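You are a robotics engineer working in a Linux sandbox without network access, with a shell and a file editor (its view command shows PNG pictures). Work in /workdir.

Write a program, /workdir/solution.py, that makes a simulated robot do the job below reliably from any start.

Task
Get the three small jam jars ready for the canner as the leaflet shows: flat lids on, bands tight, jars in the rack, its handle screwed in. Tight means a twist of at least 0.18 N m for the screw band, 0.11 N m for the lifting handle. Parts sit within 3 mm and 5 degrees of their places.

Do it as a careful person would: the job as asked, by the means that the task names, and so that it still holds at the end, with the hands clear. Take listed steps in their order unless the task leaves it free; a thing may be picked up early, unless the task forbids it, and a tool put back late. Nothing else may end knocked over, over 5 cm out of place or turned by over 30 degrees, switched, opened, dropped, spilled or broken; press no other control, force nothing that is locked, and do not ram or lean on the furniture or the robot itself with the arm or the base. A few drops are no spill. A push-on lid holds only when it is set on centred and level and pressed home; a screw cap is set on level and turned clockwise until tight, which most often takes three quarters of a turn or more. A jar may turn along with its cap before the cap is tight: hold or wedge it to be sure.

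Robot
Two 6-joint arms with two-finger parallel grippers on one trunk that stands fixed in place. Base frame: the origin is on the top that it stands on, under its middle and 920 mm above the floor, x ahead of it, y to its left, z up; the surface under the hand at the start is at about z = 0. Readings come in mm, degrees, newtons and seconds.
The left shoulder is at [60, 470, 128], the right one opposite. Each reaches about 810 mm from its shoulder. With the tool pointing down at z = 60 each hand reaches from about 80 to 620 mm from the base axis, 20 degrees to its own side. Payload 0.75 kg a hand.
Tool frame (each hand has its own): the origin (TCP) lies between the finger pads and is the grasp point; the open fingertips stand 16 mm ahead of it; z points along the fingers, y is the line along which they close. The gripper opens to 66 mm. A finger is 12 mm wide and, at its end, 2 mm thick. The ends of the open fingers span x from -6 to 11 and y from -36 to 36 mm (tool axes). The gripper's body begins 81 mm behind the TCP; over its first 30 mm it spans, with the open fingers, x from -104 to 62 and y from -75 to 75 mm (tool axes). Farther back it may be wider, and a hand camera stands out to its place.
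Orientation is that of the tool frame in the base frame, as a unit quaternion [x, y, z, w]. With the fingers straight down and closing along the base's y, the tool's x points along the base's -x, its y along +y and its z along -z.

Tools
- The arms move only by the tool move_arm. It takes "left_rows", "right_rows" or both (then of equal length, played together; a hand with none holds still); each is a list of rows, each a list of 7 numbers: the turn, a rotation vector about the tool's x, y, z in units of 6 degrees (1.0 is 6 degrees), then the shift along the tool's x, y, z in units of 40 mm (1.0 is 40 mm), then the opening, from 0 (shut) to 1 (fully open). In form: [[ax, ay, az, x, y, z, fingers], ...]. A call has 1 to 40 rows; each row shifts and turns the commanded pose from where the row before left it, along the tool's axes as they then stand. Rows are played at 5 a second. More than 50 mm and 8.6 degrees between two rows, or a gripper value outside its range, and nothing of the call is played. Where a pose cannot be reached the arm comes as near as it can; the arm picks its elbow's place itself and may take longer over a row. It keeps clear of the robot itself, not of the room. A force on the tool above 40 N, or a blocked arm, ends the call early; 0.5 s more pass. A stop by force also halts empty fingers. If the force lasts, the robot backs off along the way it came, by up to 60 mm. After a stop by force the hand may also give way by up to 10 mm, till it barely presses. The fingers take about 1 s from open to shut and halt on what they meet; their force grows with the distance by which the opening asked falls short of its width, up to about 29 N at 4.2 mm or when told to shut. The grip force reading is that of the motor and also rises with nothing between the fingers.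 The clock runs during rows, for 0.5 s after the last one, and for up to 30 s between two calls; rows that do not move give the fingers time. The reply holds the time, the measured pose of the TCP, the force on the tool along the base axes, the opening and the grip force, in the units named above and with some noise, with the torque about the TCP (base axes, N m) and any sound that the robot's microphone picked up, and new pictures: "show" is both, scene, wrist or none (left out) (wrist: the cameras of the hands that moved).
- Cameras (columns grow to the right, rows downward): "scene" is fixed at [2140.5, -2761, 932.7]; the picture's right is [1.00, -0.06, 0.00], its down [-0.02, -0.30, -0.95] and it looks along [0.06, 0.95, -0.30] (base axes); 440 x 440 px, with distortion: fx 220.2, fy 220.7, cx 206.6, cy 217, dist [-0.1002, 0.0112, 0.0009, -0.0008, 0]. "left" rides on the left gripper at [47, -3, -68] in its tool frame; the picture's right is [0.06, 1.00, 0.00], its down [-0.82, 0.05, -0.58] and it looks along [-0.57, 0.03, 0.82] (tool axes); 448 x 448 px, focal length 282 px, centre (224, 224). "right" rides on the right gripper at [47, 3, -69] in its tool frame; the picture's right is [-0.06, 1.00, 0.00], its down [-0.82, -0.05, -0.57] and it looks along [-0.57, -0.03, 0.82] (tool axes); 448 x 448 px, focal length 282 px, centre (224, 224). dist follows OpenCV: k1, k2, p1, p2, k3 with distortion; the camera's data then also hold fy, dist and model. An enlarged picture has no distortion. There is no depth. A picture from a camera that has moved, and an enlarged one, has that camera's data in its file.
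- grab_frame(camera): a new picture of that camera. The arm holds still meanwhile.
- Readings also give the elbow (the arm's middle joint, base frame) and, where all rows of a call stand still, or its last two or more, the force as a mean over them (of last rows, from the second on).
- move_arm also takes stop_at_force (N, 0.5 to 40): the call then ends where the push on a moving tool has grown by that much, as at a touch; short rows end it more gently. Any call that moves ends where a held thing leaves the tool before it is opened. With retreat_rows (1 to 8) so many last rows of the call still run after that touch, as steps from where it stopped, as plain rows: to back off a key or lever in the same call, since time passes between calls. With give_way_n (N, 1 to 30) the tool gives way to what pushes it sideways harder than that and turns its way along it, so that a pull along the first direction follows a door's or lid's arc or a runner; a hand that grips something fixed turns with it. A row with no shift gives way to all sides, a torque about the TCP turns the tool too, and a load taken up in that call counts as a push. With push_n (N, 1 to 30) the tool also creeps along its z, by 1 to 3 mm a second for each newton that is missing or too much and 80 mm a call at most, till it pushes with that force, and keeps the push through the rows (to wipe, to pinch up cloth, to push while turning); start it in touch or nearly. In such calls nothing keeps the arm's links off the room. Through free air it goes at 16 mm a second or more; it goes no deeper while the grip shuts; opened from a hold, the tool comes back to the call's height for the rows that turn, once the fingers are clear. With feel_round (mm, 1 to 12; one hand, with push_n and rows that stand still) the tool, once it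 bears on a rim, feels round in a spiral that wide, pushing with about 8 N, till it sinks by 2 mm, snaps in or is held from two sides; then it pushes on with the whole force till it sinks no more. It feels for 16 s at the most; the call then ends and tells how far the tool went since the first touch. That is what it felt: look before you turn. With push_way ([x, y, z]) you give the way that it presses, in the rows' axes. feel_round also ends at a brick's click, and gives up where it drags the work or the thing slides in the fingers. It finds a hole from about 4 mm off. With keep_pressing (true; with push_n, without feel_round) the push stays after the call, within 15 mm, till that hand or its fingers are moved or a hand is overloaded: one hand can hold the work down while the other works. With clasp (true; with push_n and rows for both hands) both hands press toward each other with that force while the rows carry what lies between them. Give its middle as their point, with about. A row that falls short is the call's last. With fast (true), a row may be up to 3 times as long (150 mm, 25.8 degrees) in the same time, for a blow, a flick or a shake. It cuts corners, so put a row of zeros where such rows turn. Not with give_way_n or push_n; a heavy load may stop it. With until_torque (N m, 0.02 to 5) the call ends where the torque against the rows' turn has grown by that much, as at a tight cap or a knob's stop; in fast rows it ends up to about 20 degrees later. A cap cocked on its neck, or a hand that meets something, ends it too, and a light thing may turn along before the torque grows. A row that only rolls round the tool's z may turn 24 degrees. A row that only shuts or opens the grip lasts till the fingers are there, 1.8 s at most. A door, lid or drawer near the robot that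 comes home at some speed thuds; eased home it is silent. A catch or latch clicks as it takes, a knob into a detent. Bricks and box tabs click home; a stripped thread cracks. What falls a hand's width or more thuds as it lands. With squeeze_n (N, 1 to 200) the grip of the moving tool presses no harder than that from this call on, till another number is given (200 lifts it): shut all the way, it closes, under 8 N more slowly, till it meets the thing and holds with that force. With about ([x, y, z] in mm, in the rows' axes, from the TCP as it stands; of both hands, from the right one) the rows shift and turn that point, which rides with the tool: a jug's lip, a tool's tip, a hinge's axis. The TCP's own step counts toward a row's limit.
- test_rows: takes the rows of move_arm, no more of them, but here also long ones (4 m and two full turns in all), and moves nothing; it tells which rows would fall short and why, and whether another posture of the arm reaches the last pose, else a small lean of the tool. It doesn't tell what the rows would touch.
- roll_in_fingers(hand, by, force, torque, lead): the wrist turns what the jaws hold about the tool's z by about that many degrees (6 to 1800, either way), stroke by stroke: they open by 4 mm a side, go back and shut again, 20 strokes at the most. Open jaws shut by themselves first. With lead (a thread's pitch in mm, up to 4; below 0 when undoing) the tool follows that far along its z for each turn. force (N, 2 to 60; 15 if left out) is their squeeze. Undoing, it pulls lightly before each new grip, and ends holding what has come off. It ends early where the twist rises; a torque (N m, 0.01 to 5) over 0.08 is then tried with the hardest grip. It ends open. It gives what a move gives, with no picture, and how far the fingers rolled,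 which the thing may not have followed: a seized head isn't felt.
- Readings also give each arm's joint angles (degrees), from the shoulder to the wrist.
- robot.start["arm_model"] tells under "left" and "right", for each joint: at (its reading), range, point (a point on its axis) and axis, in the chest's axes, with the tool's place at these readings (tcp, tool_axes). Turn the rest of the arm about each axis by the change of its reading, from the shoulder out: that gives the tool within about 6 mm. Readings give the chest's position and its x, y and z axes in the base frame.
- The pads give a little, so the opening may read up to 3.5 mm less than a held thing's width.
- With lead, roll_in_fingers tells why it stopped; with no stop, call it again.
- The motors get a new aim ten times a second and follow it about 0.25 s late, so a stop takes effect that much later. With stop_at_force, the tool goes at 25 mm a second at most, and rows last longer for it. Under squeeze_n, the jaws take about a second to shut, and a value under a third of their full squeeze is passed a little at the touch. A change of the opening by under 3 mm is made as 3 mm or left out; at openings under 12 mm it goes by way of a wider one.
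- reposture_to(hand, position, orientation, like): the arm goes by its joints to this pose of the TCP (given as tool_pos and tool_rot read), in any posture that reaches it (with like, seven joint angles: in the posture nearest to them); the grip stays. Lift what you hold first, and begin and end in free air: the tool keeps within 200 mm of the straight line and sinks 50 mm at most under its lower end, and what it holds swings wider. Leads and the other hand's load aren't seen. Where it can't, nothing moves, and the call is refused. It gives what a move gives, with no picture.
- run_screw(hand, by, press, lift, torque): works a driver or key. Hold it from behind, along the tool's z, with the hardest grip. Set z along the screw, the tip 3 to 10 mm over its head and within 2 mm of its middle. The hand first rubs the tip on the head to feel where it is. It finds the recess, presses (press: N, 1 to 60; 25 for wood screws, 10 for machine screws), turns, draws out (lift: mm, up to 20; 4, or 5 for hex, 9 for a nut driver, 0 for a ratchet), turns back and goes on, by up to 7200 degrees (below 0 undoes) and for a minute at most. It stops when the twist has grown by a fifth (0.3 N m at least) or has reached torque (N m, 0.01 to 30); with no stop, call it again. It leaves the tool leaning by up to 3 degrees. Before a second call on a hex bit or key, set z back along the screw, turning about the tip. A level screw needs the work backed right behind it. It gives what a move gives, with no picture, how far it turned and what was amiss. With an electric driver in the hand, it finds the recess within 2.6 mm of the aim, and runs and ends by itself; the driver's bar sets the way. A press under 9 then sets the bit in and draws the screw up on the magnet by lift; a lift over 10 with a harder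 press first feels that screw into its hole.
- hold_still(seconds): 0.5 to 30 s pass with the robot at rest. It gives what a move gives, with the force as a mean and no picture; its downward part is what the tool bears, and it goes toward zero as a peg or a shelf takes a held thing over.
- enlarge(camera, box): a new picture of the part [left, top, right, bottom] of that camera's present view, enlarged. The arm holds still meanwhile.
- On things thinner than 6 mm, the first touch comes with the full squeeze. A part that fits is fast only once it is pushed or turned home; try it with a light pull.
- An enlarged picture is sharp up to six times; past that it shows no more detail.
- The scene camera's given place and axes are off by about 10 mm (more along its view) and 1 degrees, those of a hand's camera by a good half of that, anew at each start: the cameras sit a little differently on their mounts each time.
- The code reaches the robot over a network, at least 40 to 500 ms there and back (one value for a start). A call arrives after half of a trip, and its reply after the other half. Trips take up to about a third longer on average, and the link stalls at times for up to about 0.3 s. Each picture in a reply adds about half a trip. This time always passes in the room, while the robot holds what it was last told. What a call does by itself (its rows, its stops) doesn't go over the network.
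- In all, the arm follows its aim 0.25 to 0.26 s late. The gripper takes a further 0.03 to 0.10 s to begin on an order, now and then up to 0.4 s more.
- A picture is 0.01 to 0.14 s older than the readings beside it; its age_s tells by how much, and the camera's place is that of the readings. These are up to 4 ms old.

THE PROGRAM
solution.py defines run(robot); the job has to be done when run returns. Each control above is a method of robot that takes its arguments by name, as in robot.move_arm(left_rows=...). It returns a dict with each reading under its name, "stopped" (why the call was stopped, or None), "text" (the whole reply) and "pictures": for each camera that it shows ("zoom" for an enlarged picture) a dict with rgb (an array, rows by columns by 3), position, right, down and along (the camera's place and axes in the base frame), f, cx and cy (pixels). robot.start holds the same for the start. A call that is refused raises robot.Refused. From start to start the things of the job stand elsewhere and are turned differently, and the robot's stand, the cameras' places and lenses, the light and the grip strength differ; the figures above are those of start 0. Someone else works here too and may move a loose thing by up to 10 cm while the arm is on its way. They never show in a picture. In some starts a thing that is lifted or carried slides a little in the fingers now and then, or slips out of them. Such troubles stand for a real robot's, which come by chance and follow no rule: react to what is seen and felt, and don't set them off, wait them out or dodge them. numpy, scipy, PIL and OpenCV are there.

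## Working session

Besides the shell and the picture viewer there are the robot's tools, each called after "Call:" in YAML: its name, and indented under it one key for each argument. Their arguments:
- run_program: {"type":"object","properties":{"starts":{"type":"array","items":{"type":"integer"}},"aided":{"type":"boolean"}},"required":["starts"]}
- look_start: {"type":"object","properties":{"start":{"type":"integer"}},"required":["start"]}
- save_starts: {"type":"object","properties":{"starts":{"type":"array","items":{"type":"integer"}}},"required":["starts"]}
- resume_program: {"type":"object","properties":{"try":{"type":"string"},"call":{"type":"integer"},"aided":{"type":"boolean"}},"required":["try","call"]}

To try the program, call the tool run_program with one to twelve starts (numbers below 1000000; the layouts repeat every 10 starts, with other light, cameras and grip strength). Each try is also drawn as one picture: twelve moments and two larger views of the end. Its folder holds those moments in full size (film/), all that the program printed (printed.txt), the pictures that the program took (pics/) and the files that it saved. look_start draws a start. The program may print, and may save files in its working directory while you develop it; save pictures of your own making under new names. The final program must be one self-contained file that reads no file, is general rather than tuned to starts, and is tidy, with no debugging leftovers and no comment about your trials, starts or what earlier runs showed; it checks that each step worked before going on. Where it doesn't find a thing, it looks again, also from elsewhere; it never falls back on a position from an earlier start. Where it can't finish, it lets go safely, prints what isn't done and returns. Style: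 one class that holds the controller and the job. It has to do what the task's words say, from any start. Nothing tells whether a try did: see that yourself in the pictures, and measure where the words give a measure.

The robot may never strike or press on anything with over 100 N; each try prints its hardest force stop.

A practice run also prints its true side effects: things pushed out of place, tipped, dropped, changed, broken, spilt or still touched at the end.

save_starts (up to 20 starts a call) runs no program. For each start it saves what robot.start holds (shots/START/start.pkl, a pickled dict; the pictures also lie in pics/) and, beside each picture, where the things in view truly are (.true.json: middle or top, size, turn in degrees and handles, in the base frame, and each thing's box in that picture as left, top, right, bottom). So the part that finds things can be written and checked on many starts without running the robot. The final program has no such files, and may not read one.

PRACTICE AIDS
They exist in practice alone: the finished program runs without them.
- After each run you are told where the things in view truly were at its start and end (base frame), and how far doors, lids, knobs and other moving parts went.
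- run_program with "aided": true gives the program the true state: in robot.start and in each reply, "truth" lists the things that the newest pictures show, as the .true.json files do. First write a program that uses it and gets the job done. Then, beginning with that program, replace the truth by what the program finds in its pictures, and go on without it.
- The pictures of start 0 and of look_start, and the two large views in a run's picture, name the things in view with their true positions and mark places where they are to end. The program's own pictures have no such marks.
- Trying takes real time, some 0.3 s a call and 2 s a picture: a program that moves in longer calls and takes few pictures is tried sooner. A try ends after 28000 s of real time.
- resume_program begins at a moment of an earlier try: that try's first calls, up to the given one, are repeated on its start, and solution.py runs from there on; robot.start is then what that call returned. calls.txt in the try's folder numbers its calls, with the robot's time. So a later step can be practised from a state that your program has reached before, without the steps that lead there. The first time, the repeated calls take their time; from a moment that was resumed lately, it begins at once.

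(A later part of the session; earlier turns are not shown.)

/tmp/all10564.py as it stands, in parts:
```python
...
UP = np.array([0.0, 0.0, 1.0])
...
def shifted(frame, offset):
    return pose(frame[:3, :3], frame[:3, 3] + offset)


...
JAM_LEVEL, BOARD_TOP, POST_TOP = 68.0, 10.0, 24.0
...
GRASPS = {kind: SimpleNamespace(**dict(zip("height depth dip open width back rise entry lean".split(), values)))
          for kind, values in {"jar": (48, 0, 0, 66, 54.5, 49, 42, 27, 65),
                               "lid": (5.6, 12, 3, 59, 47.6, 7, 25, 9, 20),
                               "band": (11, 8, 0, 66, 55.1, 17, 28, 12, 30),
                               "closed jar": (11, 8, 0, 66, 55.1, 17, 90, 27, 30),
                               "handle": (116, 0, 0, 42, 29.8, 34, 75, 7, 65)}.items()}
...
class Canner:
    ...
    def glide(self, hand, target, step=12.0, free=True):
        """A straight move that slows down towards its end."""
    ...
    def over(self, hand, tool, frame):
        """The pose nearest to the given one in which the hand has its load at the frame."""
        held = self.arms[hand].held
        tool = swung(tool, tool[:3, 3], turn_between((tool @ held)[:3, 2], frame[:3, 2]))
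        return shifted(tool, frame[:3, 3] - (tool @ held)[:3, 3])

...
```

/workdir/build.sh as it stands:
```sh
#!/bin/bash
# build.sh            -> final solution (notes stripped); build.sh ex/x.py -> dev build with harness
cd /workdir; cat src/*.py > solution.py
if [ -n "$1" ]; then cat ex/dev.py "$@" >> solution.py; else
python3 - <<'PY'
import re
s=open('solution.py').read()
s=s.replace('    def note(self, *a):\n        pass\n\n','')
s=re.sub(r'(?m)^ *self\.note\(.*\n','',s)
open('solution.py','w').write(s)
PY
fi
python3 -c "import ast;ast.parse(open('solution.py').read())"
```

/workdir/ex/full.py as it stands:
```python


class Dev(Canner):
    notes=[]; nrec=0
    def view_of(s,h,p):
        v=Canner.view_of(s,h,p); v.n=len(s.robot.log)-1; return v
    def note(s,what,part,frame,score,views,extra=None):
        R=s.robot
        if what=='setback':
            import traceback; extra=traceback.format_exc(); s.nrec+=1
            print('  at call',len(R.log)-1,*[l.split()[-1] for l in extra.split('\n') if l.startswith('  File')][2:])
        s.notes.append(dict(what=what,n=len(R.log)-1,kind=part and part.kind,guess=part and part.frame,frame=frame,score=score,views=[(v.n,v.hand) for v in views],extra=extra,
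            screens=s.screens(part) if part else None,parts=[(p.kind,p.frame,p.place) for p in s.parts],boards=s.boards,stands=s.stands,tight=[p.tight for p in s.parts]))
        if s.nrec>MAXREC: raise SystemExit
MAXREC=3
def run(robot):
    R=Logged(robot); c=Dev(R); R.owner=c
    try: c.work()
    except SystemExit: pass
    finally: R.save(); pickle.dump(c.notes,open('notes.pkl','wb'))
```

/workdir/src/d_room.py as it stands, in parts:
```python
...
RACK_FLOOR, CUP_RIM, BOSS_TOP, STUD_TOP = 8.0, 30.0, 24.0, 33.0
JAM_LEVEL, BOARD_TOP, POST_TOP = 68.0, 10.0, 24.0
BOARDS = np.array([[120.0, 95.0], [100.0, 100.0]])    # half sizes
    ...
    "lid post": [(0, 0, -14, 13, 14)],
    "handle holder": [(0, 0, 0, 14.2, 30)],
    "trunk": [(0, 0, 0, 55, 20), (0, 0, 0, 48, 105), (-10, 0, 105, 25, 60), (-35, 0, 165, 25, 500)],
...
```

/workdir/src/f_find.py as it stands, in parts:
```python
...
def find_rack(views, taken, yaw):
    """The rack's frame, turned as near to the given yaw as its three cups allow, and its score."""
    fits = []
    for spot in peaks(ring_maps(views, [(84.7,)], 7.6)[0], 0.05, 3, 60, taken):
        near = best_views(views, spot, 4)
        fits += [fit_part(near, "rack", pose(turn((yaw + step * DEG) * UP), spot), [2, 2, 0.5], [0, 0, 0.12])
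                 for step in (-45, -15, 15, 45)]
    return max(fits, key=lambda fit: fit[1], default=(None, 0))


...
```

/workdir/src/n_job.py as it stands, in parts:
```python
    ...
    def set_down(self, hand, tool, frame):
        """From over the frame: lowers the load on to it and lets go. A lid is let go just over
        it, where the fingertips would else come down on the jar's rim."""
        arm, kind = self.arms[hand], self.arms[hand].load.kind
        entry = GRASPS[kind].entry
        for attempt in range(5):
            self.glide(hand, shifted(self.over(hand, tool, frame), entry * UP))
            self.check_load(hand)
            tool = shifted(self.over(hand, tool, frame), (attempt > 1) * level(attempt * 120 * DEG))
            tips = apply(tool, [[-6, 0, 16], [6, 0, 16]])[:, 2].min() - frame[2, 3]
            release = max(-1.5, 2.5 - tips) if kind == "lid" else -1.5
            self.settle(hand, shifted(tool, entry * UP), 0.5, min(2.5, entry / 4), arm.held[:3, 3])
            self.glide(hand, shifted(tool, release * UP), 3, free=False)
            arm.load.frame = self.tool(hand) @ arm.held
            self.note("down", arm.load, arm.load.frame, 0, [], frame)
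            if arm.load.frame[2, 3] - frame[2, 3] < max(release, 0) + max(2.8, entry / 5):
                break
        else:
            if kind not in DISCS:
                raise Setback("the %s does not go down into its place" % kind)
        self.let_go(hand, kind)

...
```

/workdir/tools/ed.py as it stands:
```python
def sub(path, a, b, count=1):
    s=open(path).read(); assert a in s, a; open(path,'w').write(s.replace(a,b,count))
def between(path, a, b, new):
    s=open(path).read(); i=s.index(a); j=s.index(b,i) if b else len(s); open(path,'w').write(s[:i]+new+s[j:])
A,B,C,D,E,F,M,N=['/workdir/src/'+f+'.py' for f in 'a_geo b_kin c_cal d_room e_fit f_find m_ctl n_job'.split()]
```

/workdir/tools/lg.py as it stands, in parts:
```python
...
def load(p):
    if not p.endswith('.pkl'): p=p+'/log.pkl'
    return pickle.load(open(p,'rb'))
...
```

```bash
cd /workdir/tools && cat > /tmp/e1.py <<'E'
from ed import *
sub(F,'''[2, 2, 0.5], [0, 0, 0.12])
                 for step in (-45, -15, 15, 45)]''','''[2, 2, 0.5], [0, 0, 0.05])
                 for step in range(-60, 60, 10)]''')
sub(N,'''        it, where the fingertips would else come down on the jar's rim."""
        arm, kind = self.arms[hand], self.arms[hand].load.kind
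        entry = GRASPS[kind].entry
        for attempt in range(5):
            self.glide(hand, shifted(self.over(hand, tool, frame), entry * UP))
''','''        it, where the fingertips would else come down on the jar's rim. The handle is looked at
        from higher up, where the jars do not hide its foot."""
        arm, kind = self.arms[hand], self.arms[hand].load.kind
        entry = lookout = GRASPS[kind].entry
        if kind == "handle":
            lookout, entry = GRASPS[kind].rise, entry + HOLDER_DEPTH * (frame is arm.origin)
        for attempt in range(5):
            self.glide(hand, shifted(self.over(hand, tool, frame), lookout * UP))
''')
sub(D,'JAM_LEVEL, BOARD_TOP, POST_TOP = 68.0, 10.0, 24.0','JAM_LEVEL, BOARD_TOP, POST_TOP, HOLDER_DEPTH = 68.0, 10.0, 24.0, 30.0')
sub(D,'"handle holder": [(0, 0, 0, 14.2, 30)]','"handle holder": [(0, 0, 0, 14.2, HOLDER_DEPTH)]')
E
PYTHONPATH=.:$PYTHONPATH python3 /tmp/e1.py && cat dry.sh && cat fake.py | head -80; cat /tmp/hd.py; cat tw.py
```

```text
#!/bin/bash
cd /workdir/tools; for k in "$@"; do echo $k; done | OMP_NUM_THREADS=1 OPENBLAS_NUM_THREADS=1 xargs -P2 -I{} sh -c 'python3 fake.py {} > /tmp/f{}.txt 2>&1'
for k in "$@"; do grep -E "==|Setback|Error|rows|route|shunt" /tmp/f$k.txt | sed 's/ q \[.*//' | tr -s ' ' | tr '\n' ';'; echo; done
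# kinematic dry run of the whole job on a stored survey (no physics, no pictures)
from cache import *
import time, traceback
class Dry(Canner):
    def play(s,commands,**o):
        for h,p in commands.items():
            a=s.arms[h]; fr=[chain(a,q)[0] for q in [a.command,*p]]
            st=np.array([difference(y,x) for x,y in zip(fr,fr[1:])])
            assert np.linalg.norm(st[:,:3],axis=1).max()<50 and np.linalg.norm(st[:,3:],axis=1).max()<8.6*DEG,'row too long'
            a.command=a.joints=p[-1]; s.rows+=len(p)
        s.calls+=1; return 'until_torque' in o
    def lead(s,h,path): return list(path),np.zeros(6)
    def look(s,*a): s.pics+=1
    def grips(s,*a): return True
    def confirm(s,*a): s.pics+=1
    def check_load(s,*a): s.pics+=1
    def tighten(s,*a,**k): return True
    def anchor(s,h): pass
    def rack_stands(s,h): return True
    def sight(s,h,*parts,anyhow=False,tries=2):
        part=parts[0]
        for t in s.vantages(h,part): s.travel(h,t); s.pics+=1
        if len(parts)>1 and not anyhow:
            have=[p.kind for p in s.stack_of(part.frame,part) if not any(p is q for q in parts[:3 if part.kind=='band' else 1])]
            part=[p for p in parts if p.kind in have or 'closed jar' in have][0]
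        if part.kind=='handle' and part.place is not None: part.frame=pose(np.eye(3),s.rack.frame[:3,3]+24*UP)
        return part
    def pick(s,h,part,held):
        print('   pick',h,part.kind,part.frame[:3,3].round(),'lean %.0f'%(angle_between(held[:3,2],-UP)/DEG*-np.sign(held[0,2]-1e-9)),end=' '); Canner.pick(s,h,part,held); print('q',(s.arms[h].joints/DEG).round()) if part.kind in('jar','handle') else None
    def let_go(s,h,k):
        if V or tilt_of(s.tool(h))<110*DEG: print('      let go',h,s.tool(h)[:3,3].round(),'q',(s.arms[h].joints/DEG).round())
        Canner.let_go(s,h,k)
    def shunt(s,p,seat):
        t=time.time(); ok=Canner.shunt(s,p,seat); print('   shunted',ok,middle_of(p).round(),p.frame[:3,2].round(2),round(time.time()-t)); return ok
    def hand_over(s,p,seat):
        t=time.time(); m=middle_of(p).round(); ok=Canner.hand_over(s,p,seat); print('   shunt over',ok,m,middle_of(p).round(),round(time.time()-t)); return ok
    def plan_screwing(s,p):
        r=Canner.plan_screwing(s,p); print('   screw',r[0],round(r[2]/DEG)); return r
    def drive(s,h,path,*a,**k):
        arm=s.arms[h]
        if V and arm.load is not None and len(path)>7: z=[(true_tool(arm,q)@arm.held)[2,3] for q in path]; print('route',arm.load.kind,len(path),'z%.0f'%max(z))
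        Canner.drive(s,h,path,*a,**k)
    def note(s,what,p,f,sc,v,x=None):
        if what=='route' and sc<0: print('      route %.0f'%sc)
    def recover(s): raise SystemExit
V=0
for run in sys.argv[1:]:
    vs,T=survey('014_start'+run); o=Off('../runs/014_start'+run); c=o.c; c.__class__=Dry; c.rows=c.calls=c.pics=0
    for v in vs: prepare(v)
    o.at(11)
    for a in c.arms.values(): a.command=a.joints
    print('==',run); t0=time.time(); pk='/tmp/stock%s.pkl'%run
    if os.path.exists(pk): c.parts,c.boards,c.stands=pickle.load(open(pk,'rb')); c.rack=c.parts[0]
    else:
        D=c.take_stock(vs); c.add_stands()
        for p in D:
            if len(c.loose(p.kind))<len(c.lacking(p.kind)) and c.is_new(p): c.parts.append(p)
        pickle.dump((c.parts,c.boards,c.stands),open(pk,'wb'))
    print([(b[0][:2,3].round(),(2*b[1]).round()) for b in c.boards])
    for p in c.parts:
        if p.kind=='jar' and tilt_of(p.frame)<50*DEG:
            t=min([t for t in T if t['name']=='small jam jar'],key=lambda t:np.linalg.norm(t['centre'][:2]-p.frame[:2,3]))
            if t['tilt']==0: m=apply(p.frame,68*UP); p.frame=pose(np.eye(3),[*m[:2],t['centre'][2]-38])
        if p.kind=='jar' and run=='49' and tilt_of(p.frame)>1: p.frame=lying('jar',np.array([51,191,28.]),165*DEG)
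        if p.kind=='band' and run=='45' and p.frame[0,3]<150: p.frame=pose(turn(15*DEG*level(135*DEG)*-1),[*p.frame[:2,3],7.5]); print(tilt(p.frame))
        if p.kind in('band','lid') and tilt_of(p.frame)<6*DEG: p.frame=pose(np.eye(3),[*p.frame[:2,3],min((0,10,24),key=lambda z:abs(z-p.frame[2,3]))])
    if os.environ.get('STOCK'): continue
    if os.environ.get('FLIP'):
        rng=np.random.default_rng(int(run)+int(os.environ['FLIP']))
        for k in DISCS:
            for j,p in enumerate(c.loose(k)[:2]):
                F=list(itertools.islice(c.free_frames(p),60)); F=F[rng.integers(len(F))]
                p.frame=pose(turn([np.pi,0,0]),F[:3,3]+HEIGHT[k]*UP) if j or k=='lid' else lying(k,F[:3,3]+28.4*UP,rng.uniform(0,6.3))
                if j and k=='lid': p.frame=F
        p=c.loose('handle')[0]; F=list(itertools.islice(c.free_frames(new_part('lid',c.rack.frame)),30)); F=F[rng.integers(len(F))]
        az=rng.uniform(0,6.3); p.frame=aimed('handle',pose(np.eye(3),F[:3,3]+(15.7-112)*UP),unit(level(az)+0.08*UP))
    try:
        while st:=c.undone(): st[0][1](st[0][2])
    except Exception as e: print(''.join(traceback.format_exc().splitlines(True)[-7:]))
    print('rows',c.rows,'calls',c.calls,'pics',c.pics,'cpu %.0f'%(time.time()-t0))
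from run import *
for p in sorted(glob.glob('/workdir/runs/02[678]*')):
    r=Run(os.path.basename(p)); o=[]
    for i,n in enumerate(r.N):
        if n['kind']=='handle' and n['what']=='load':
            t,e=r.truth(n['n'],'handle',n['frame']); d=n['frame'][:3,3]-n['extra'][:3,3]
            o.append('L%d(%.1f,%.1f|%.1f,%.1f t%s)'%(i,d[0],d[1],e[0],e[1],t['tilt']) if n['frame'][2,3]<60 else '^(%.1f,%.1f|%.1f,%.1f)'%(d[0],d[1],e[0],e[1]))
        if n['kind']=='handle' and n['what']=='down':
            d=n['frame'][:3,3]-n['extra'][:3,3]; o.append('D[%.1f,%.1f,%.1f]'%tuple(d))
    if o: print(p[-3:],*o)
from run import *
for a in sys.argv[1:]:
  for p in sorted(glob.glob('/workdir/runs/'+a+'*')):
    N=pickle.load(open(p+'/notes.pkl','rb')); L=load(p); i=0; out=[]
    while i<len(N):
        if N[i]['what']=='twist':
            j=i
            while j+1<len(N) and N[j+1]['what']=='twist': j+=1
            d0,d1=L[N[i]['n']],L[N[j]['n']]; h=[h for h in HANDS if h+'_rows' in d1['args']][0]; o=OTHER[h]; pre=L[N[i]['n']-1]
            kind='B' if d1[h+'_opening']>45 else 'H'
            out.append('%s%d:%.2f/%.2f'%(kind,j-i+1,N[j]['score'],d1[h+'_moment'][2])+('(%.2f %.1f %.1f g%.0f,%.0f)'%(d1[o+'_moment'][2],d1[o+'_opening'],d1[h+'_opening'],d1[o+'_grip_force'],d1[h+'_grip_force']) if kind=='B' else ''))
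            i=j
        i+=1
    print(p[-3:],*out)
```

```bash
cd /workdir && sed -i 's/^MAXREC=3/MAXREC=7/' ex/full.py && tools/dry.sh 46 49 && ./build.sh ex/full.py
```

```text
== 46; shunted True [ 240. -443. 27.] [ 0. 1. -0.] 4;rows 4126 calls 274 pics 107 cpu 54;
== 49; shunted True [ 52. 195. 27.] [1. 0. 0.] 2;rows 4088 calls 275 pics 107 cpu 49;
```

Call:
run_program:
  starts: [110,111,112,113,114,115,116,117,118,119,127,129]
  aided: true

```text
start 110: the program ran to its end; ended at 1921 s after 890 calls; force stops 0; side effects: none; picture: runs/029_start110/film.png
truly, at the start (base frame, mm): canning rack middle [157.0, -18.0, 17.0], turned 93.0 degrees; flat lid middle [256.0, 160.0, 26.0], turned 96.0 degrees; flat lid middle [171.0, 151.0, 26.0], turned 96.0 degrees; screw band middle [197.0, 326.0, 13.0], turned 17.0 degrees; jam board middle [187.0, -243.0, 20.0], turned 97.0 degrees; band board middle [166.0, 200.0, 12.0], turned 96.0 degrees
truly, at the end (base frame, mm): canning rack middle [157.0, -19.0, 17.0], turned 93.0 degrees; small jam jar middle [108.0, -22.0, 46.0], turned -76.0 degrees; flat lid middle [178.0, 23.0, 84.0], turned -111.0 degrees; small jam jar middle [178.0, 23.0, 46.0], turned -164.0 degrees; flat lid middle [108.0, -22.0, 84.0], turned 117.0 degrees; screw band middle [178.0, 23.0, 81.0], turned 66.0 degrees; screw band middle [108.0, -22.0, 81.0], turned 4.0 degrees; lifting handle middle [157.0, -19.0, 89.0], turned 107.0 degrees; jam board middle [188.0, -243.0, 20.0], turned 97.0 degrees; band board middle [166.0, 200.0, 12.0], turned 96.0 degrees

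start 111: the program ran to its end; ended at 2781 s after 1198 calls; force stops 0; side effects: none; picture: runs/029_start111/film.png
truly, at the start (base frame, mm): canning rack middle [260.0, -73.0, 17.0], turned -99.0 degrees; flat lid middle [256.0, -235.0, 26.0], turned -90.0 degrees; flat lid middle [341.0, -235.0, 26.0], turned -90.0 degrees; screw band middle [263.0, -420.0, 8.0], turned 165.0 degrees; screw band middle [348.0, -311.0, 18.0], turned 59.0 degrees; band board middle [256.0, -285.0, 12.0], turned -90.0 degrees; canning rack leaflet middle [575.0, -245.0, 133.0], turned -86.0 degrees; jam board middle [236.0, 150.0, 20.0], turned -90.0 degrees
truly, at the end (base frame, mm): canning rack middle [259.0, -77.0, 17.0], turned -100.0 degrees; small jam jar middle [241.0, -33.0, 46.0], turned 5.0 degrees; flat lid middle [228.0, -112.0, 84.0], turned 104.0 degrees; small jam jar middle [305.0, -84.0, 46.0], turned -102.0 degrees; flat lid middle [241.0, -33.0, 84.0], turned 142.0 degrees; small jam jar middle [228.0, -112.0, 46.0], turned 96.0 degrees; flat lid middle [306.0, -84.0, 84.0], turned 156.0 degrees; screw band middle [305.0, -84.0, 81.0], turned 43.0 degrees; screw band middle [228.0, -112.0, 81.0], turned -87.0 degrees; screw band middle [241.0, -32.0, 81.0], turned 174.0 degrees; lifting handle middle [259.0, -77.0, 89.0], turned -110.0 degrees; band board middle [256.0, -285.0, 12.0], turned -90.0 degrees; canning rack leaflet middle [575.0, -245.0, 133.0], turned -86.0 degrees; jam board middle [236.0, 150.0, 20.0], turned -90.0 degrees
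Setback: stopped in row 9 (left hand): the held thing left the tool; the commanded pose is now the measured one
  at call 87 mount transfer carry travel drive play
Setback: stopped in row 6 (right hand): the held thing left the tool; the commanded pose is now the measured one
  at call 698 screw_band tighten_aloft lift glide drive play

start 112: the program ran to its end; ended at 2170 s after 969 calls; force stops 0; side effects: none; picture: runs/029_start112/film.png
truly, at the start (base frame, mm): canning rack middle [144.0, -30.0, 17.0], turned 90.0 degrees; small jam jar middle [28.0, -249.0, 38.0], turned -146.0 degrees; flat lid middle [185.0, 127.0, 26.0], turned 80.0 degrees; small jam jar middle [208.0, -364.0, 38.0], turned -101.0 degrees; flat lid middle [102.0, 141.0, 26.0], turned 80.0 degrees; small jam jar middle [126.0, -273.0, 48.0], turned 91.0 degrees; flat lid middle [18.0, 156.0, 26.0], turned 80.0 degrees; screw band middle [207.0, 302.0, 8.0], turned 92.0 degrees; screw band middle [29.0, 334.0, 8.0], turned -145.0 degrees; screw band middle [-12.0, 234.0, 16.0], turned -95.0 degrees; lifting handle middle [125.0, -173.0, 75.0], turned 91.0 degrees; jam board middle [161.0, -232.0, 20.0], turned 91.0 degrees; band board middle [110.0, 191.0, 12.0], turned 80.0 degrees
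truly, at the end (base frame, mm): canning rack middle [144.0, -30.0, 17.0], turned 90.0 degrees; small jam jar middle [95.0, -29.0, 46.0], turned 127.0 degrees; flat lid middle [167.0, -72.0, 84.0], turned -119.0 degrees; small jam jar middle [167.0, -72.0, 46.0], turned -174.0 degrees; flat lid middle [96.0, -29.0, 84.0], turned 88.0 degrees; small jam jar middle [168.0, 12.0, 46.0], turned -66.0 degrees; flat lid middle [168.0, 13.0, 84.0], turned -85.0 degrees; screw band middle [95.0, -29.0, 81.0], turned 1.0 degrees; screw band middle [168.0, 12.0, 81.0], turned -105.0 degrees; screw band middle [167.0, -72.0, 81.0], turned 170.0 degrees; lifting handle middle [144.0, -30.0, 89.0], turned 90.0 degrees; jam board middle [161.0, -232.0, 20.0], turned 91.0 degrees; band board middle [110.0, 191.0, 12.0], turned 80.0 degrees
Setback: the jar is not where it was
  at call 133 mount transfer pick take_hold confirm

start 113: the program ran to its end; ended at 1886 s after 902 calls; force stops 0; side effects: none; picture: runs/029_start113/film.png
truly, at the start (base frame, mm): canning rack middle [261.0, -69.0, 17.0], turned -93.0 degrees; flat lid middle [197.0, -278.0, 26.0], turned -88.0 degrees; flat lid middle [282.0, -275.0, 26.0], turned -88.0 degrees; flat lid middle [367.0, -273.0, 26.0], turned -88.0 degrees; screw band middle [418.0, -451.0, 8.0], turned 11.0 degrees; screw band middle [184.0, -355.0, 18.0], turned -96.0 degrees; screw band middle [405.0, -113.0, 8.0], turned 150.0 degrees; band board middle [284.0, -325.0, 12.0], turned -88.0 degrees; canning rack leaflet middle [578.0, -264.0, 133.0], turned -88.0 degrees
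truly, at the end (base frame, mm): canning rack middle [261.0, -69.0, 17.0], turned -93.0 degrees; small jam jar middle [310.0, -71.0, 46.0], turned -110.0 degrees; flat lid middle [310.0, -71.0, 84.0], turned 99.0 degrees; small jam jar middle [240.0, -27.0, 46.0], turned -101.0 degrees; flat lid middle [240.0, -27.0, 84.0], turned 131.0 degrees; small jam jar middle [236.0, -109.0, 46.0], turned 124.0 degrees; flat lid middle [236.0, -109.0, 84.0], turned 106.0 degrees; screw band middle [236.0, -109.0, 81.0], turned 11.0 degrees; screw band middle [310.0, -71.0, 81.0], turned -67.0 degrees; screw band middle [240.0, -27.0, 81.0], turned 171.0 degrees; lifting handle middle [261.0, -69.0, 89.0], turned -90.0 degrees; band board middle [284.0, -325.0, 12.0], turned -88.0 degrees; canning rack leaflet middle [578.0, -264.0, 133.0], turned -88.0 degrees

start 114: the program ran to its end; ended at 2079 s after 904 calls; force stops 0; side effects: none; picture: runs/029_start114/film.png
truly, at the start (base frame, mm): small jam jar middle [256.0, 275.0, 42.0], turned 34.0 degrees; flat lid middle [325.0, -232.0, 26.0], turned -76.0 degrees; screw band middle [316.0, -382.0, 18.0], turned 68.0 degrees; band board middle [254.0, -301.0, 12.0], turned -76.0 degrees; canning rack leaflet middle [572.0, -278.0, 133.0], turned -85.0 degrees
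truly, at the end (base frame, mm): canning rack middle [270.0, -66.0, 17.0], turned -90.0 degrees; small jam jar middle [319.0, -65.0, 46.0], turned 64.0 degrees; flat lid middle [247.0, -107.0, 84.0], turned 96.0 degrees; small jam jar middle [246.0, -23.0, 46.0], turned 76.0 degrees; small jam jar middle [247.0, -107.0, 46.0], turned 137.0 degrees; flat lid middle [246.0, -24.0, 84.0], turned 123.0 degrees; screw band middle [246.0, -23.0, 81.0], turned 147.0 degrees; screw band middle [247.0, -107.0, 81.0], turned 95.0 degrees; screw band middle [319.0, -65.0, 81.0], turned 158.0 degrees; lifting handle middle [270.0, -66.0, 89.0], turned -133.0 degrees; band board middle [254.0, -301.0, 12.0], turned -76.0 degrees; canning rack leaflet middle [572.0, -278.0, 133.0], turned -85.0 degrees; jam board middle [208.0, 151.0, 20.0], turned -99.0 degrees

start 115: the program ran to its end; ended at 2196 s after 874 calls; force stops 0; side effects: none; picture: runs/029_start115/film.png
truly, at the start (base frame, mm): canning rack middle [256.0, -70.0, 17.0], turned -90.0 degrees; flat lid middle [171.0, -235.0, 26.0], turned -90.0 degrees; flat lid middle [256.0, -235.0, 26.0], turned -90.0 degrees; flat lid middle [341.0, -235.0, 26.0], turned -90.0 degrees; screw band middle [360.0, -416.0, 8.0], turned 7.0 degrees; screw band middle [399.0, -140.0, 8.0], turned 147.0 degrees; band board middle [256.0, -285.0, 12.0], turned -90.0 degrees; canning rack leaflet middle [574.0, -265.0, 133.0], turned -93.0 degrees
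truly, at the end (base frame, mm): canning rack middle [256.0, -71.0, 17.0], turned -91.0 degrees; small jam jar middle [304.0, -70.0, 46.0], turned 176.0 degrees; flat lid middle [304.0, -69.0, 84.0], turned 72.0 degrees; small jam jar middle [233.0, -28.0, 46.0], turned -30.0 degrees; flat lid middle [233.0, -28.0, 84.0], turned 111.0 degrees; small jam jar middle [232.0, -112.0, 46.0], turned 169.0 degrees; flat lid middle [232.0, -111.0, 84.0], turned 101.0 degrees; screw band middle [304.0, -70.0, 81.0], turned 35.0 degrees; screw band middle [232.0, -112.0, 81.0], turned 95.0 degrees; screw band middle [233.0, -28.0, 81.0], turned 166.0 degrees; lifting handle middle [256.0, -71.0, 89.0], turned -104.0 degrees; band board middle [256.0, -285.0, 12.0], turned -90.0 degrees; canning rack leaflet middle [574.0, -265.0, 133.0], turned -93.0 degrees; jam board middle [202.0, 150.0, 20.0], turned -93.0 degrees

start 116: the program ran to its end; ended at 2303 s after 1002 calls; force stops 0; side effects: none; picture: runs/029_start116/film.png
truly, at the start (base frame, mm): canning rack middle [151.0, -44.0, 17.0], turned 90.0 degrees; small jam jar middle [205.0, -414.0, 28.0], turned 173.0 degrees; jam board middle [160.0, -247.0, 20.0], turned 90.0 degrees; band board middle [130.0, 169.0, 12.0], turned 91.0 degrees
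truly, at the end (base frame, mm): canning rack middle [154.0, -50.0, 17.0], turned 86.0 degrees; small jam jar middle [106.0, -46.0, 46.0], turned -82.0 degrees; flat lid middle [105.0, -46.0, 84.0], turned -95.0 degrees; small jam jar middle [180.0, -10.0, 46.0], turned 95.0 degrees; flat lid middle [175.0, -93.0, 84.0], turned -101.0 degrees; small jam jar middle [176.0, -93.0, 46.0], turned -39.0 degrees; flat lid middle [179.0, -10.0, 84.0], turned -106.0 degrees; screw band middle [106.0, -46.0, 81.0], turned 90.0 degrees; screw band middle [180.0, -10.0, 81.0], turned 105.0 degrees; screw band middle [176.0, -93.0, 81.0], turned 174.0 degrees; lifting handle middle [154.0, -50.0, 89.0], turned 89.0 degrees; jam board middle [160.0, -247.0, 20.0], turned 90.0 degrees; band board middle [130.0, 169.0, 12.0], turned 91.0 degrees

start 117: the program ran to its end; ended at 2222 s after 919 calls; force stops 0; side effects: none; picture: runs/029_start117/film.png
truly, at the start (base frame, mm): canning rack middle [150.0, -32.0, 17.0], turned 90.0 degrees; small jam jar middle [317.0, -105.0, 38.0], turned 82.0 degrees; flat lid middle [260.0, 198.0, 26.0], turned 108.0 degrees; small jam jar middle [272.0, -366.0, 43.0], turned -97.0 degrees; small jam jar middle [153.0, -276.0, 48.0], turned 89.0 degrees; screw band middle [262.0, 282.0, 18.0], turned 121.0 degrees; jam board middle [189.0, -237.0, 20.0], turned 89.0 degrees; band board middle [164.0, 219.0, 12.0], turned 108.0 degrees
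truly, at the end (base frame, mm): canning rack middle [149.0, -32.0, 17.0], turned 90.0 degrees; small jam jar middle [173.0, 10.0, 46.0], turned -75.0 degrees; flat lid middle [173.0, 10.0, 84.0], turned -121.0 degrees; small jam jar middle [173.0, -74.0, 46.0], turned 121.0 degrees; flat lid middle [102.0, -30.0, 84.0], turned 106.0 degrees; small jam jar middle [101.0, -30.0, 46.0], turned 56.0 degrees; flat lid middle [173.0, -74.0, 84.0], turned -46.0 degrees; screw band middle [101.0, -30.0, 81.0], turned -17.0 degrees; screw band middle [173.0, 10.0, 81.0], turned 42.0 degrees; screw band middle [173.0, -74.0, 81.0], turned 168.0 degrees; lifting handle middle [149.0, -32.0, 89.0], turned 99.0 degrees; jam board middle [189.0, -237.0, 20.0], turned 89.0 degrees; band board middle [164.0, 219.0, 12.0], turned 108.0 degrees

start 118: the program ran to its end; ended at 2065 s after 956 calls; force stops 0; side effects: none; picture: runs/029_start118/film.png
truly, at the start (base frame, mm): canning rack middle [237.0, -77.0, 17.0], turned -88.0 degrees; flat lid middle [256.0, -235.0, 26.0], turned -90.0 degrees; flat lid middle [341.0, -235.0, 26.0], turned -90.0 degrees; screw band middle [256.0, -330.0, 18.0], turned -90.0 degrees; screw band middle [382.0, -421.0, 8.0], turned 113.0 degrees; band board middle [256.0, -285.0, 12.0], turned -90.0 degrees; canning rack leaflet middle [555.0, -242.0, 133.0], turned -84.0 degrees
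truly, at the end (base frame, mm): canning rack middle [238.0, -79.0, 17.0], turned -89.0 degrees; small jam jar middle [212.0, -37.0, 46.0], turned -135.0 degrees; flat lid middle [285.0, -78.0, 84.0], turned 73.0 degrees; small jam jar middle [214.0, -121.0, 46.0], turned 56.0 degrees; flat lid middle [212.0, -37.0, 84.0], turned 99.0 degrees; small jam jar middle [286.0, -77.0, 46.0], turned 39.0 degrees; flat lid middle [213.0, -121.0, 84.0], turned 135.0 degrees; screw band middle [286.0, -77.0, 81.0], turned -45.0 degrees; screw band middle [212.0, -37.0, 81.0], turned 37.0 degrees; screw band middle [214.0, -121.0, 81.0], turned -153.0 degrees; lifting handle middle [238.0, -79.0, 89.0], turned -108.0 degrees; band board middle [256.0, -285.0, 12.0], turned -90.0 degrees; canning rack leaflet middle [555.0, -242.0, 133.0], turned -84.0 degrees; jam board middle [241.0, 140.0, 20.0], turned -88.0 degrees

start 119: the program ran to its end; ended at 2088 s after 999 calls; force stops 0; side effects: none; picture: runs/029_start119/film.png
truly, at the start (base frame, mm): canning rack middle [280.0, -28.0, 17.0], turned -91.0 degrees; flat lid middle [339.0, -215.0, 26.0], turned -96.0 degrees; screw band middle [397.0, -316.0, 8.0], turned -19.0 degrees; canning rack leaflet middle [580.0, -227.0, 133.0], turned -92.0 degrees; band board middle [250.0, -257.0, 12.0], turned -96.0 degrees; jam board middle [216.0, 198.0, 20.0], turned -100.0 degrees
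truly, at the end (base frame, mm): canning rack middle [280.0, -28.0, 17.0], turned -91.0 degrees; small jam jar middle [258.0, 13.0, 46.0], turned 166.0 degrees; flat lid middle [256.0, -69.0, 84.0], turned 77.0 degrees; small jam jar middle [257.0, -68.0, 46.0], turned -92.0 degrees; flat lid middle [258.0, 13.0, 84.0], turned 87.0 degrees; small jam jar middle [329.0, -29.0, 46.0], turned 77.0 degrees; flat lid middle [329.0, -29.0, 84.0], turned 91.0 degrees; screw band middle [329.0, -29.0, 81.0], turned -138.0 degrees; screw band middle [257.0, -68.0, 81.0], turned -62.0 degrees; screw band middle [258.0, 13.0, 81.0], turned -2.0 degrees; lifting handle middle [280.0, -28.0, 89.0], turned -125.0 degrees; band board middle [250.0, -257.0, 12.0], turned -96.0 degrees; jam board middle [216.0, 198.0, 20.0], turned -100.0 degrees; canning rack leaflet middle [580.0, -227.0, 133.0], turned -92.0 degrees
Setback: stopped in row 7 (left hand): the held thing left the tool; the commanded pose is now the measured one
  at call 83 mount transfer carry travel drive play

start 127: the program ran to its end; ended at 1795 s after 875 calls; force stops 0; side effects: none; picture: runs/029_start127/film.png
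truly, at the start (base frame, mm): canning rack middle [150.0, -32.0, 17.0], turned 90.0 degrees; small jam jar middle [317.0, -105.0, 38.0], turned 82.0 degrees; flat lid middle [260.0, 198.0, 26.0], turned 108.0 degrees; small jam jar middle [272.0, -366.0, 43.0], turned -97.0 degrees; screw band middle [262.0, 282.0, 18.0], turned 121.0 degrees; band board middle [164.0, 219.0, 12.0], turned 108.0 degrees; jam board middle [189.0, -237.0, 20.0], turned 89.0 degrees
truly, at the end (base frame, mm): canning rack middle [150.0, -32.0, 17.0], turned 90.0 degrees; small jam jar middle [173.0, 10.0, 46.0], turned -84.0 degrees; flat lid middle [173.0, 10.0, 84.0], turned -109.0 degrees; small jam jar middle [173.0, -73.0, 46.0], turned 106.0 degrees; flat lid middle [101.0, -32.0, 84.0], turned 104.0 degrees; small jam jar middle [101.0, -32.0, 46.0], turned 50.0 degrees; flat lid middle [173.0, -73.0, 84.0], turned -81.0 degrees; screw band middle [101.0, -32.0, 81.0], turned -12.0 degrees; screw band middle [173.0, 10.0, 81.0], turned 42.0 degrees; screw band middle [173.0, -73.0, 81.0], turned 159.0 degrees; lifting handle middle [150.0, -32.0, 89.0], turned 99.0 degrees; jam board middle [189.0, -237.0, 20.0], turned 89.0 degrees; band board middle [164.0, 219.0, 12.0], turned 108.0 degrees

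start 129: the program ran to its end; ended at 1901 s after 928 calls; force stops 0; side effects: none; picture: runs/029_start129/film.png
truly, at the start (base frame, mm): canning rack middle [280.0, -28.0, 17.0], turned -91.0 degrees; flat lid middle [255.0, -207.0, 26.0], turned -96.0 degrees; flat lid middle [339.0, -215.0, 26.0], turned -96.0 degrees; screw band middle [178.0, -341.0, 18.0], turned -136.0 degrees; screw band middle [265.0, -391.0, 8.0], turned -159.0 degrees; screw band middle [398.0, -316.0, 8.0], turned -19.0 degrees; band board middle [250.0, -256.0, 12.0], turned -96.0 degrees; jam board middle [216.0, 199.0, 20.0], turned -100.0 degrees; canning rack leaflet middle [580.0, -227.0, 133.0], turned -92.0 degrees
truly, at the end (base frame, mm): canning rack middle [280.0, -32.0, 17.0], turned -92.0 degrees; small jam jar middle [257.0, 10.0, 46.0], turned -173.0 degrees; flat lid middle [254.0, -74.0, 84.0], turned 97.0 degrees; small jam jar middle [254.0, -74.0, 46.0], turned -69.0 degrees; flat lid middle [258.0, 10.0, 84.0], turned 111.0 degrees; small jam jar middle [327.0, -34.0, 46.0], turned 63.0 degrees; flat lid middle [327.0, -34.0, 84.0], turned 100.0 degrees; screw band middle [327.0, -34.0, 81.0], turned -118.0 degrees; screw band middle [254.0, -74.0, 81.0], turned -70.0 degrees; screw band middle [257.0, 10.0, 81.0], turned 10.0 degrees; lifting handle middle [280.0, -32.0, 89.0], turned -101.0 degrees; band board middle [250.0, -256.0, 12.0], turned -96.0 degrees; jam board middle [216.0, 199.0, 20.0], turned -100.0 degrees; canning rack leaflet middle [580.0, -227.0, 133.0], turned -92.0 degrees
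```

```bash
cd /workdir/tools && OMP_NUM_THREADS=1 python3 tw.py 029 && cat sm.py | head -30
```

```text
110 B9:0.35/0.39(-0.31 54.3 55.9 g27,27) B24:0.33/0.37(-0.30 54.7 55.9 g27,26) B9:0.35/0.39(-0.45 53.2 55.1 g27,26) H4:0.33/0.37
111 B30:0.27/0.31(-0.16 53.8 55.4 g25,23) B6:0.38/0.42(-0.25 54.4 55.0 g25,26) B21:0.34/0.38(-0.30 53.4 55.0 g25,24) B23:0.36/0.40(-0.32 54.4 55.0 g24,23) H21:0.31/0.35
112 B8:0.35/0.39(-0.23 53.7 55.9 g32,33) B9:0.37/0.41(-0.42 53.7 55.9 g33,33) B6:0.37/0.41(-0.49 54.3 55.9 g32,33) H19:0.39/0.43
113 B5:0.36/0.40(-0.28 53.7 55.2 g33,32) B8:0.39/0.43(-0.28 54.3 55.2 g33,32) B6:0.38/0.42(-0.27 53.4 54.9 g33,32) H19:0.42/0.46
114 B5:0.35/0.39(-0.14 54.1 55.1 g31,31) B10:0.35/0.39(-0.24 53.3 55.1 g31,30) B17:0.35/0.39(-0.29 53.0 55.1 g30,31) H7:0.34/0.38
115 B8:0.35/0.39(-0.21 53.6 55.2 g32,33) B9:0.37/0.41(-0.25 53.4 55.8 g33,34) B5:0.37/0.41(-0.20 53.5 55.2 g33,33) H30:0.30/0.34
116 B5:0.35/0.39(-0.15 53.1 54.8 g30,30) B16:0.34/0.38(-0.30 54.5 55.1 g30,29) B8:0.33/0.37(-0.20 53.4 55.1 g30,30) H21:0.29/0.33
117 B19:0.33/0.37(-0.31 53.4 55.2 g33,32) B6:0.35/0.39(-0.28 54.6 55.2 g33,32) B21:0.35/0.39(-0.33 53.4 55.2 g33,32) H22:0.39/0.43
118 B7:0.40/0.44(-0.27 54.2 55.1 g24,24) B15:0.33/0.37(-0.25 54.5 55.4 g24,23) B19:0.35/0.39(-0.29 53.6 55.4 g24,22) H10:0.35/0.39
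119 B6:0.33/0.37(-0.31 54.1 55.9 g24,24) B17:0.35/0.39(-0.33 53.7 55.2 g22,24) B5:0.39/0.43(-0.22 53.9 55.2 g24,24) H25:0.37/0.41
127 B9:0.37/0.41(-0.29 53.8 55.4 g33,33) B5:0.37/0.41(-0.34 53.6 55.6 g32,33) B11:0.33/0.37(-0.44 53.9 55.2 g33,32) H23:0.32/0.36
129 B4:0.34/0.38(-0.23 54.3 55.1 g24,24) B11:0.35/0.39(-0.23 53.6 55.2 g24,23) B15:0.33/0.37(-0.24 53.2 55.2 g24,23) H28:0.31/0.35
# summary of notes over runs
from run import *
S={}
for a in sys.argv[1:]:
    r=Run(a); prev=None; tag=a[-2:]
    for n in r.N:
        w,k=n['what'],n['kind']
        if w=='down':
            d=(n['frame']-n['extra'])[:3,3]; S.setdefault(('down lat',k),[]).append((-np.linalg.norm(d[:2]),tag,n['n'])); S.setdefault(('down z',k),[]).append((-d[2],tag,n['n']))
            if prev and n['n']-prev<25: S.setdefault(('retry',k),[]).append((0,tag,n['n']))
            prev=n['n']
        if w in('load','confirm','locate'): S.setdefault((w,k),[]).append((n['score'],tag,n['n']))
        if w=='load' and n['score']>SEEN:
            S.setdefault(('slid',k),[]).append((-np.linalg.norm((n['frame']-n['extra'])[:3,3]),tag,n['n']))
        if w=='route': S.setdefault((w,''),[]).append((n['score'],tag,n['n']))
for key in sorted(S):
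    v=sorted(S[key]); print(*key,len(v),'med %.2f |'%abs(np.median([x[0] for x in v])),*['%.2f(%s:%d)'%(abs(x[0]),x[1],x[2]) for x in v[:5]])
```

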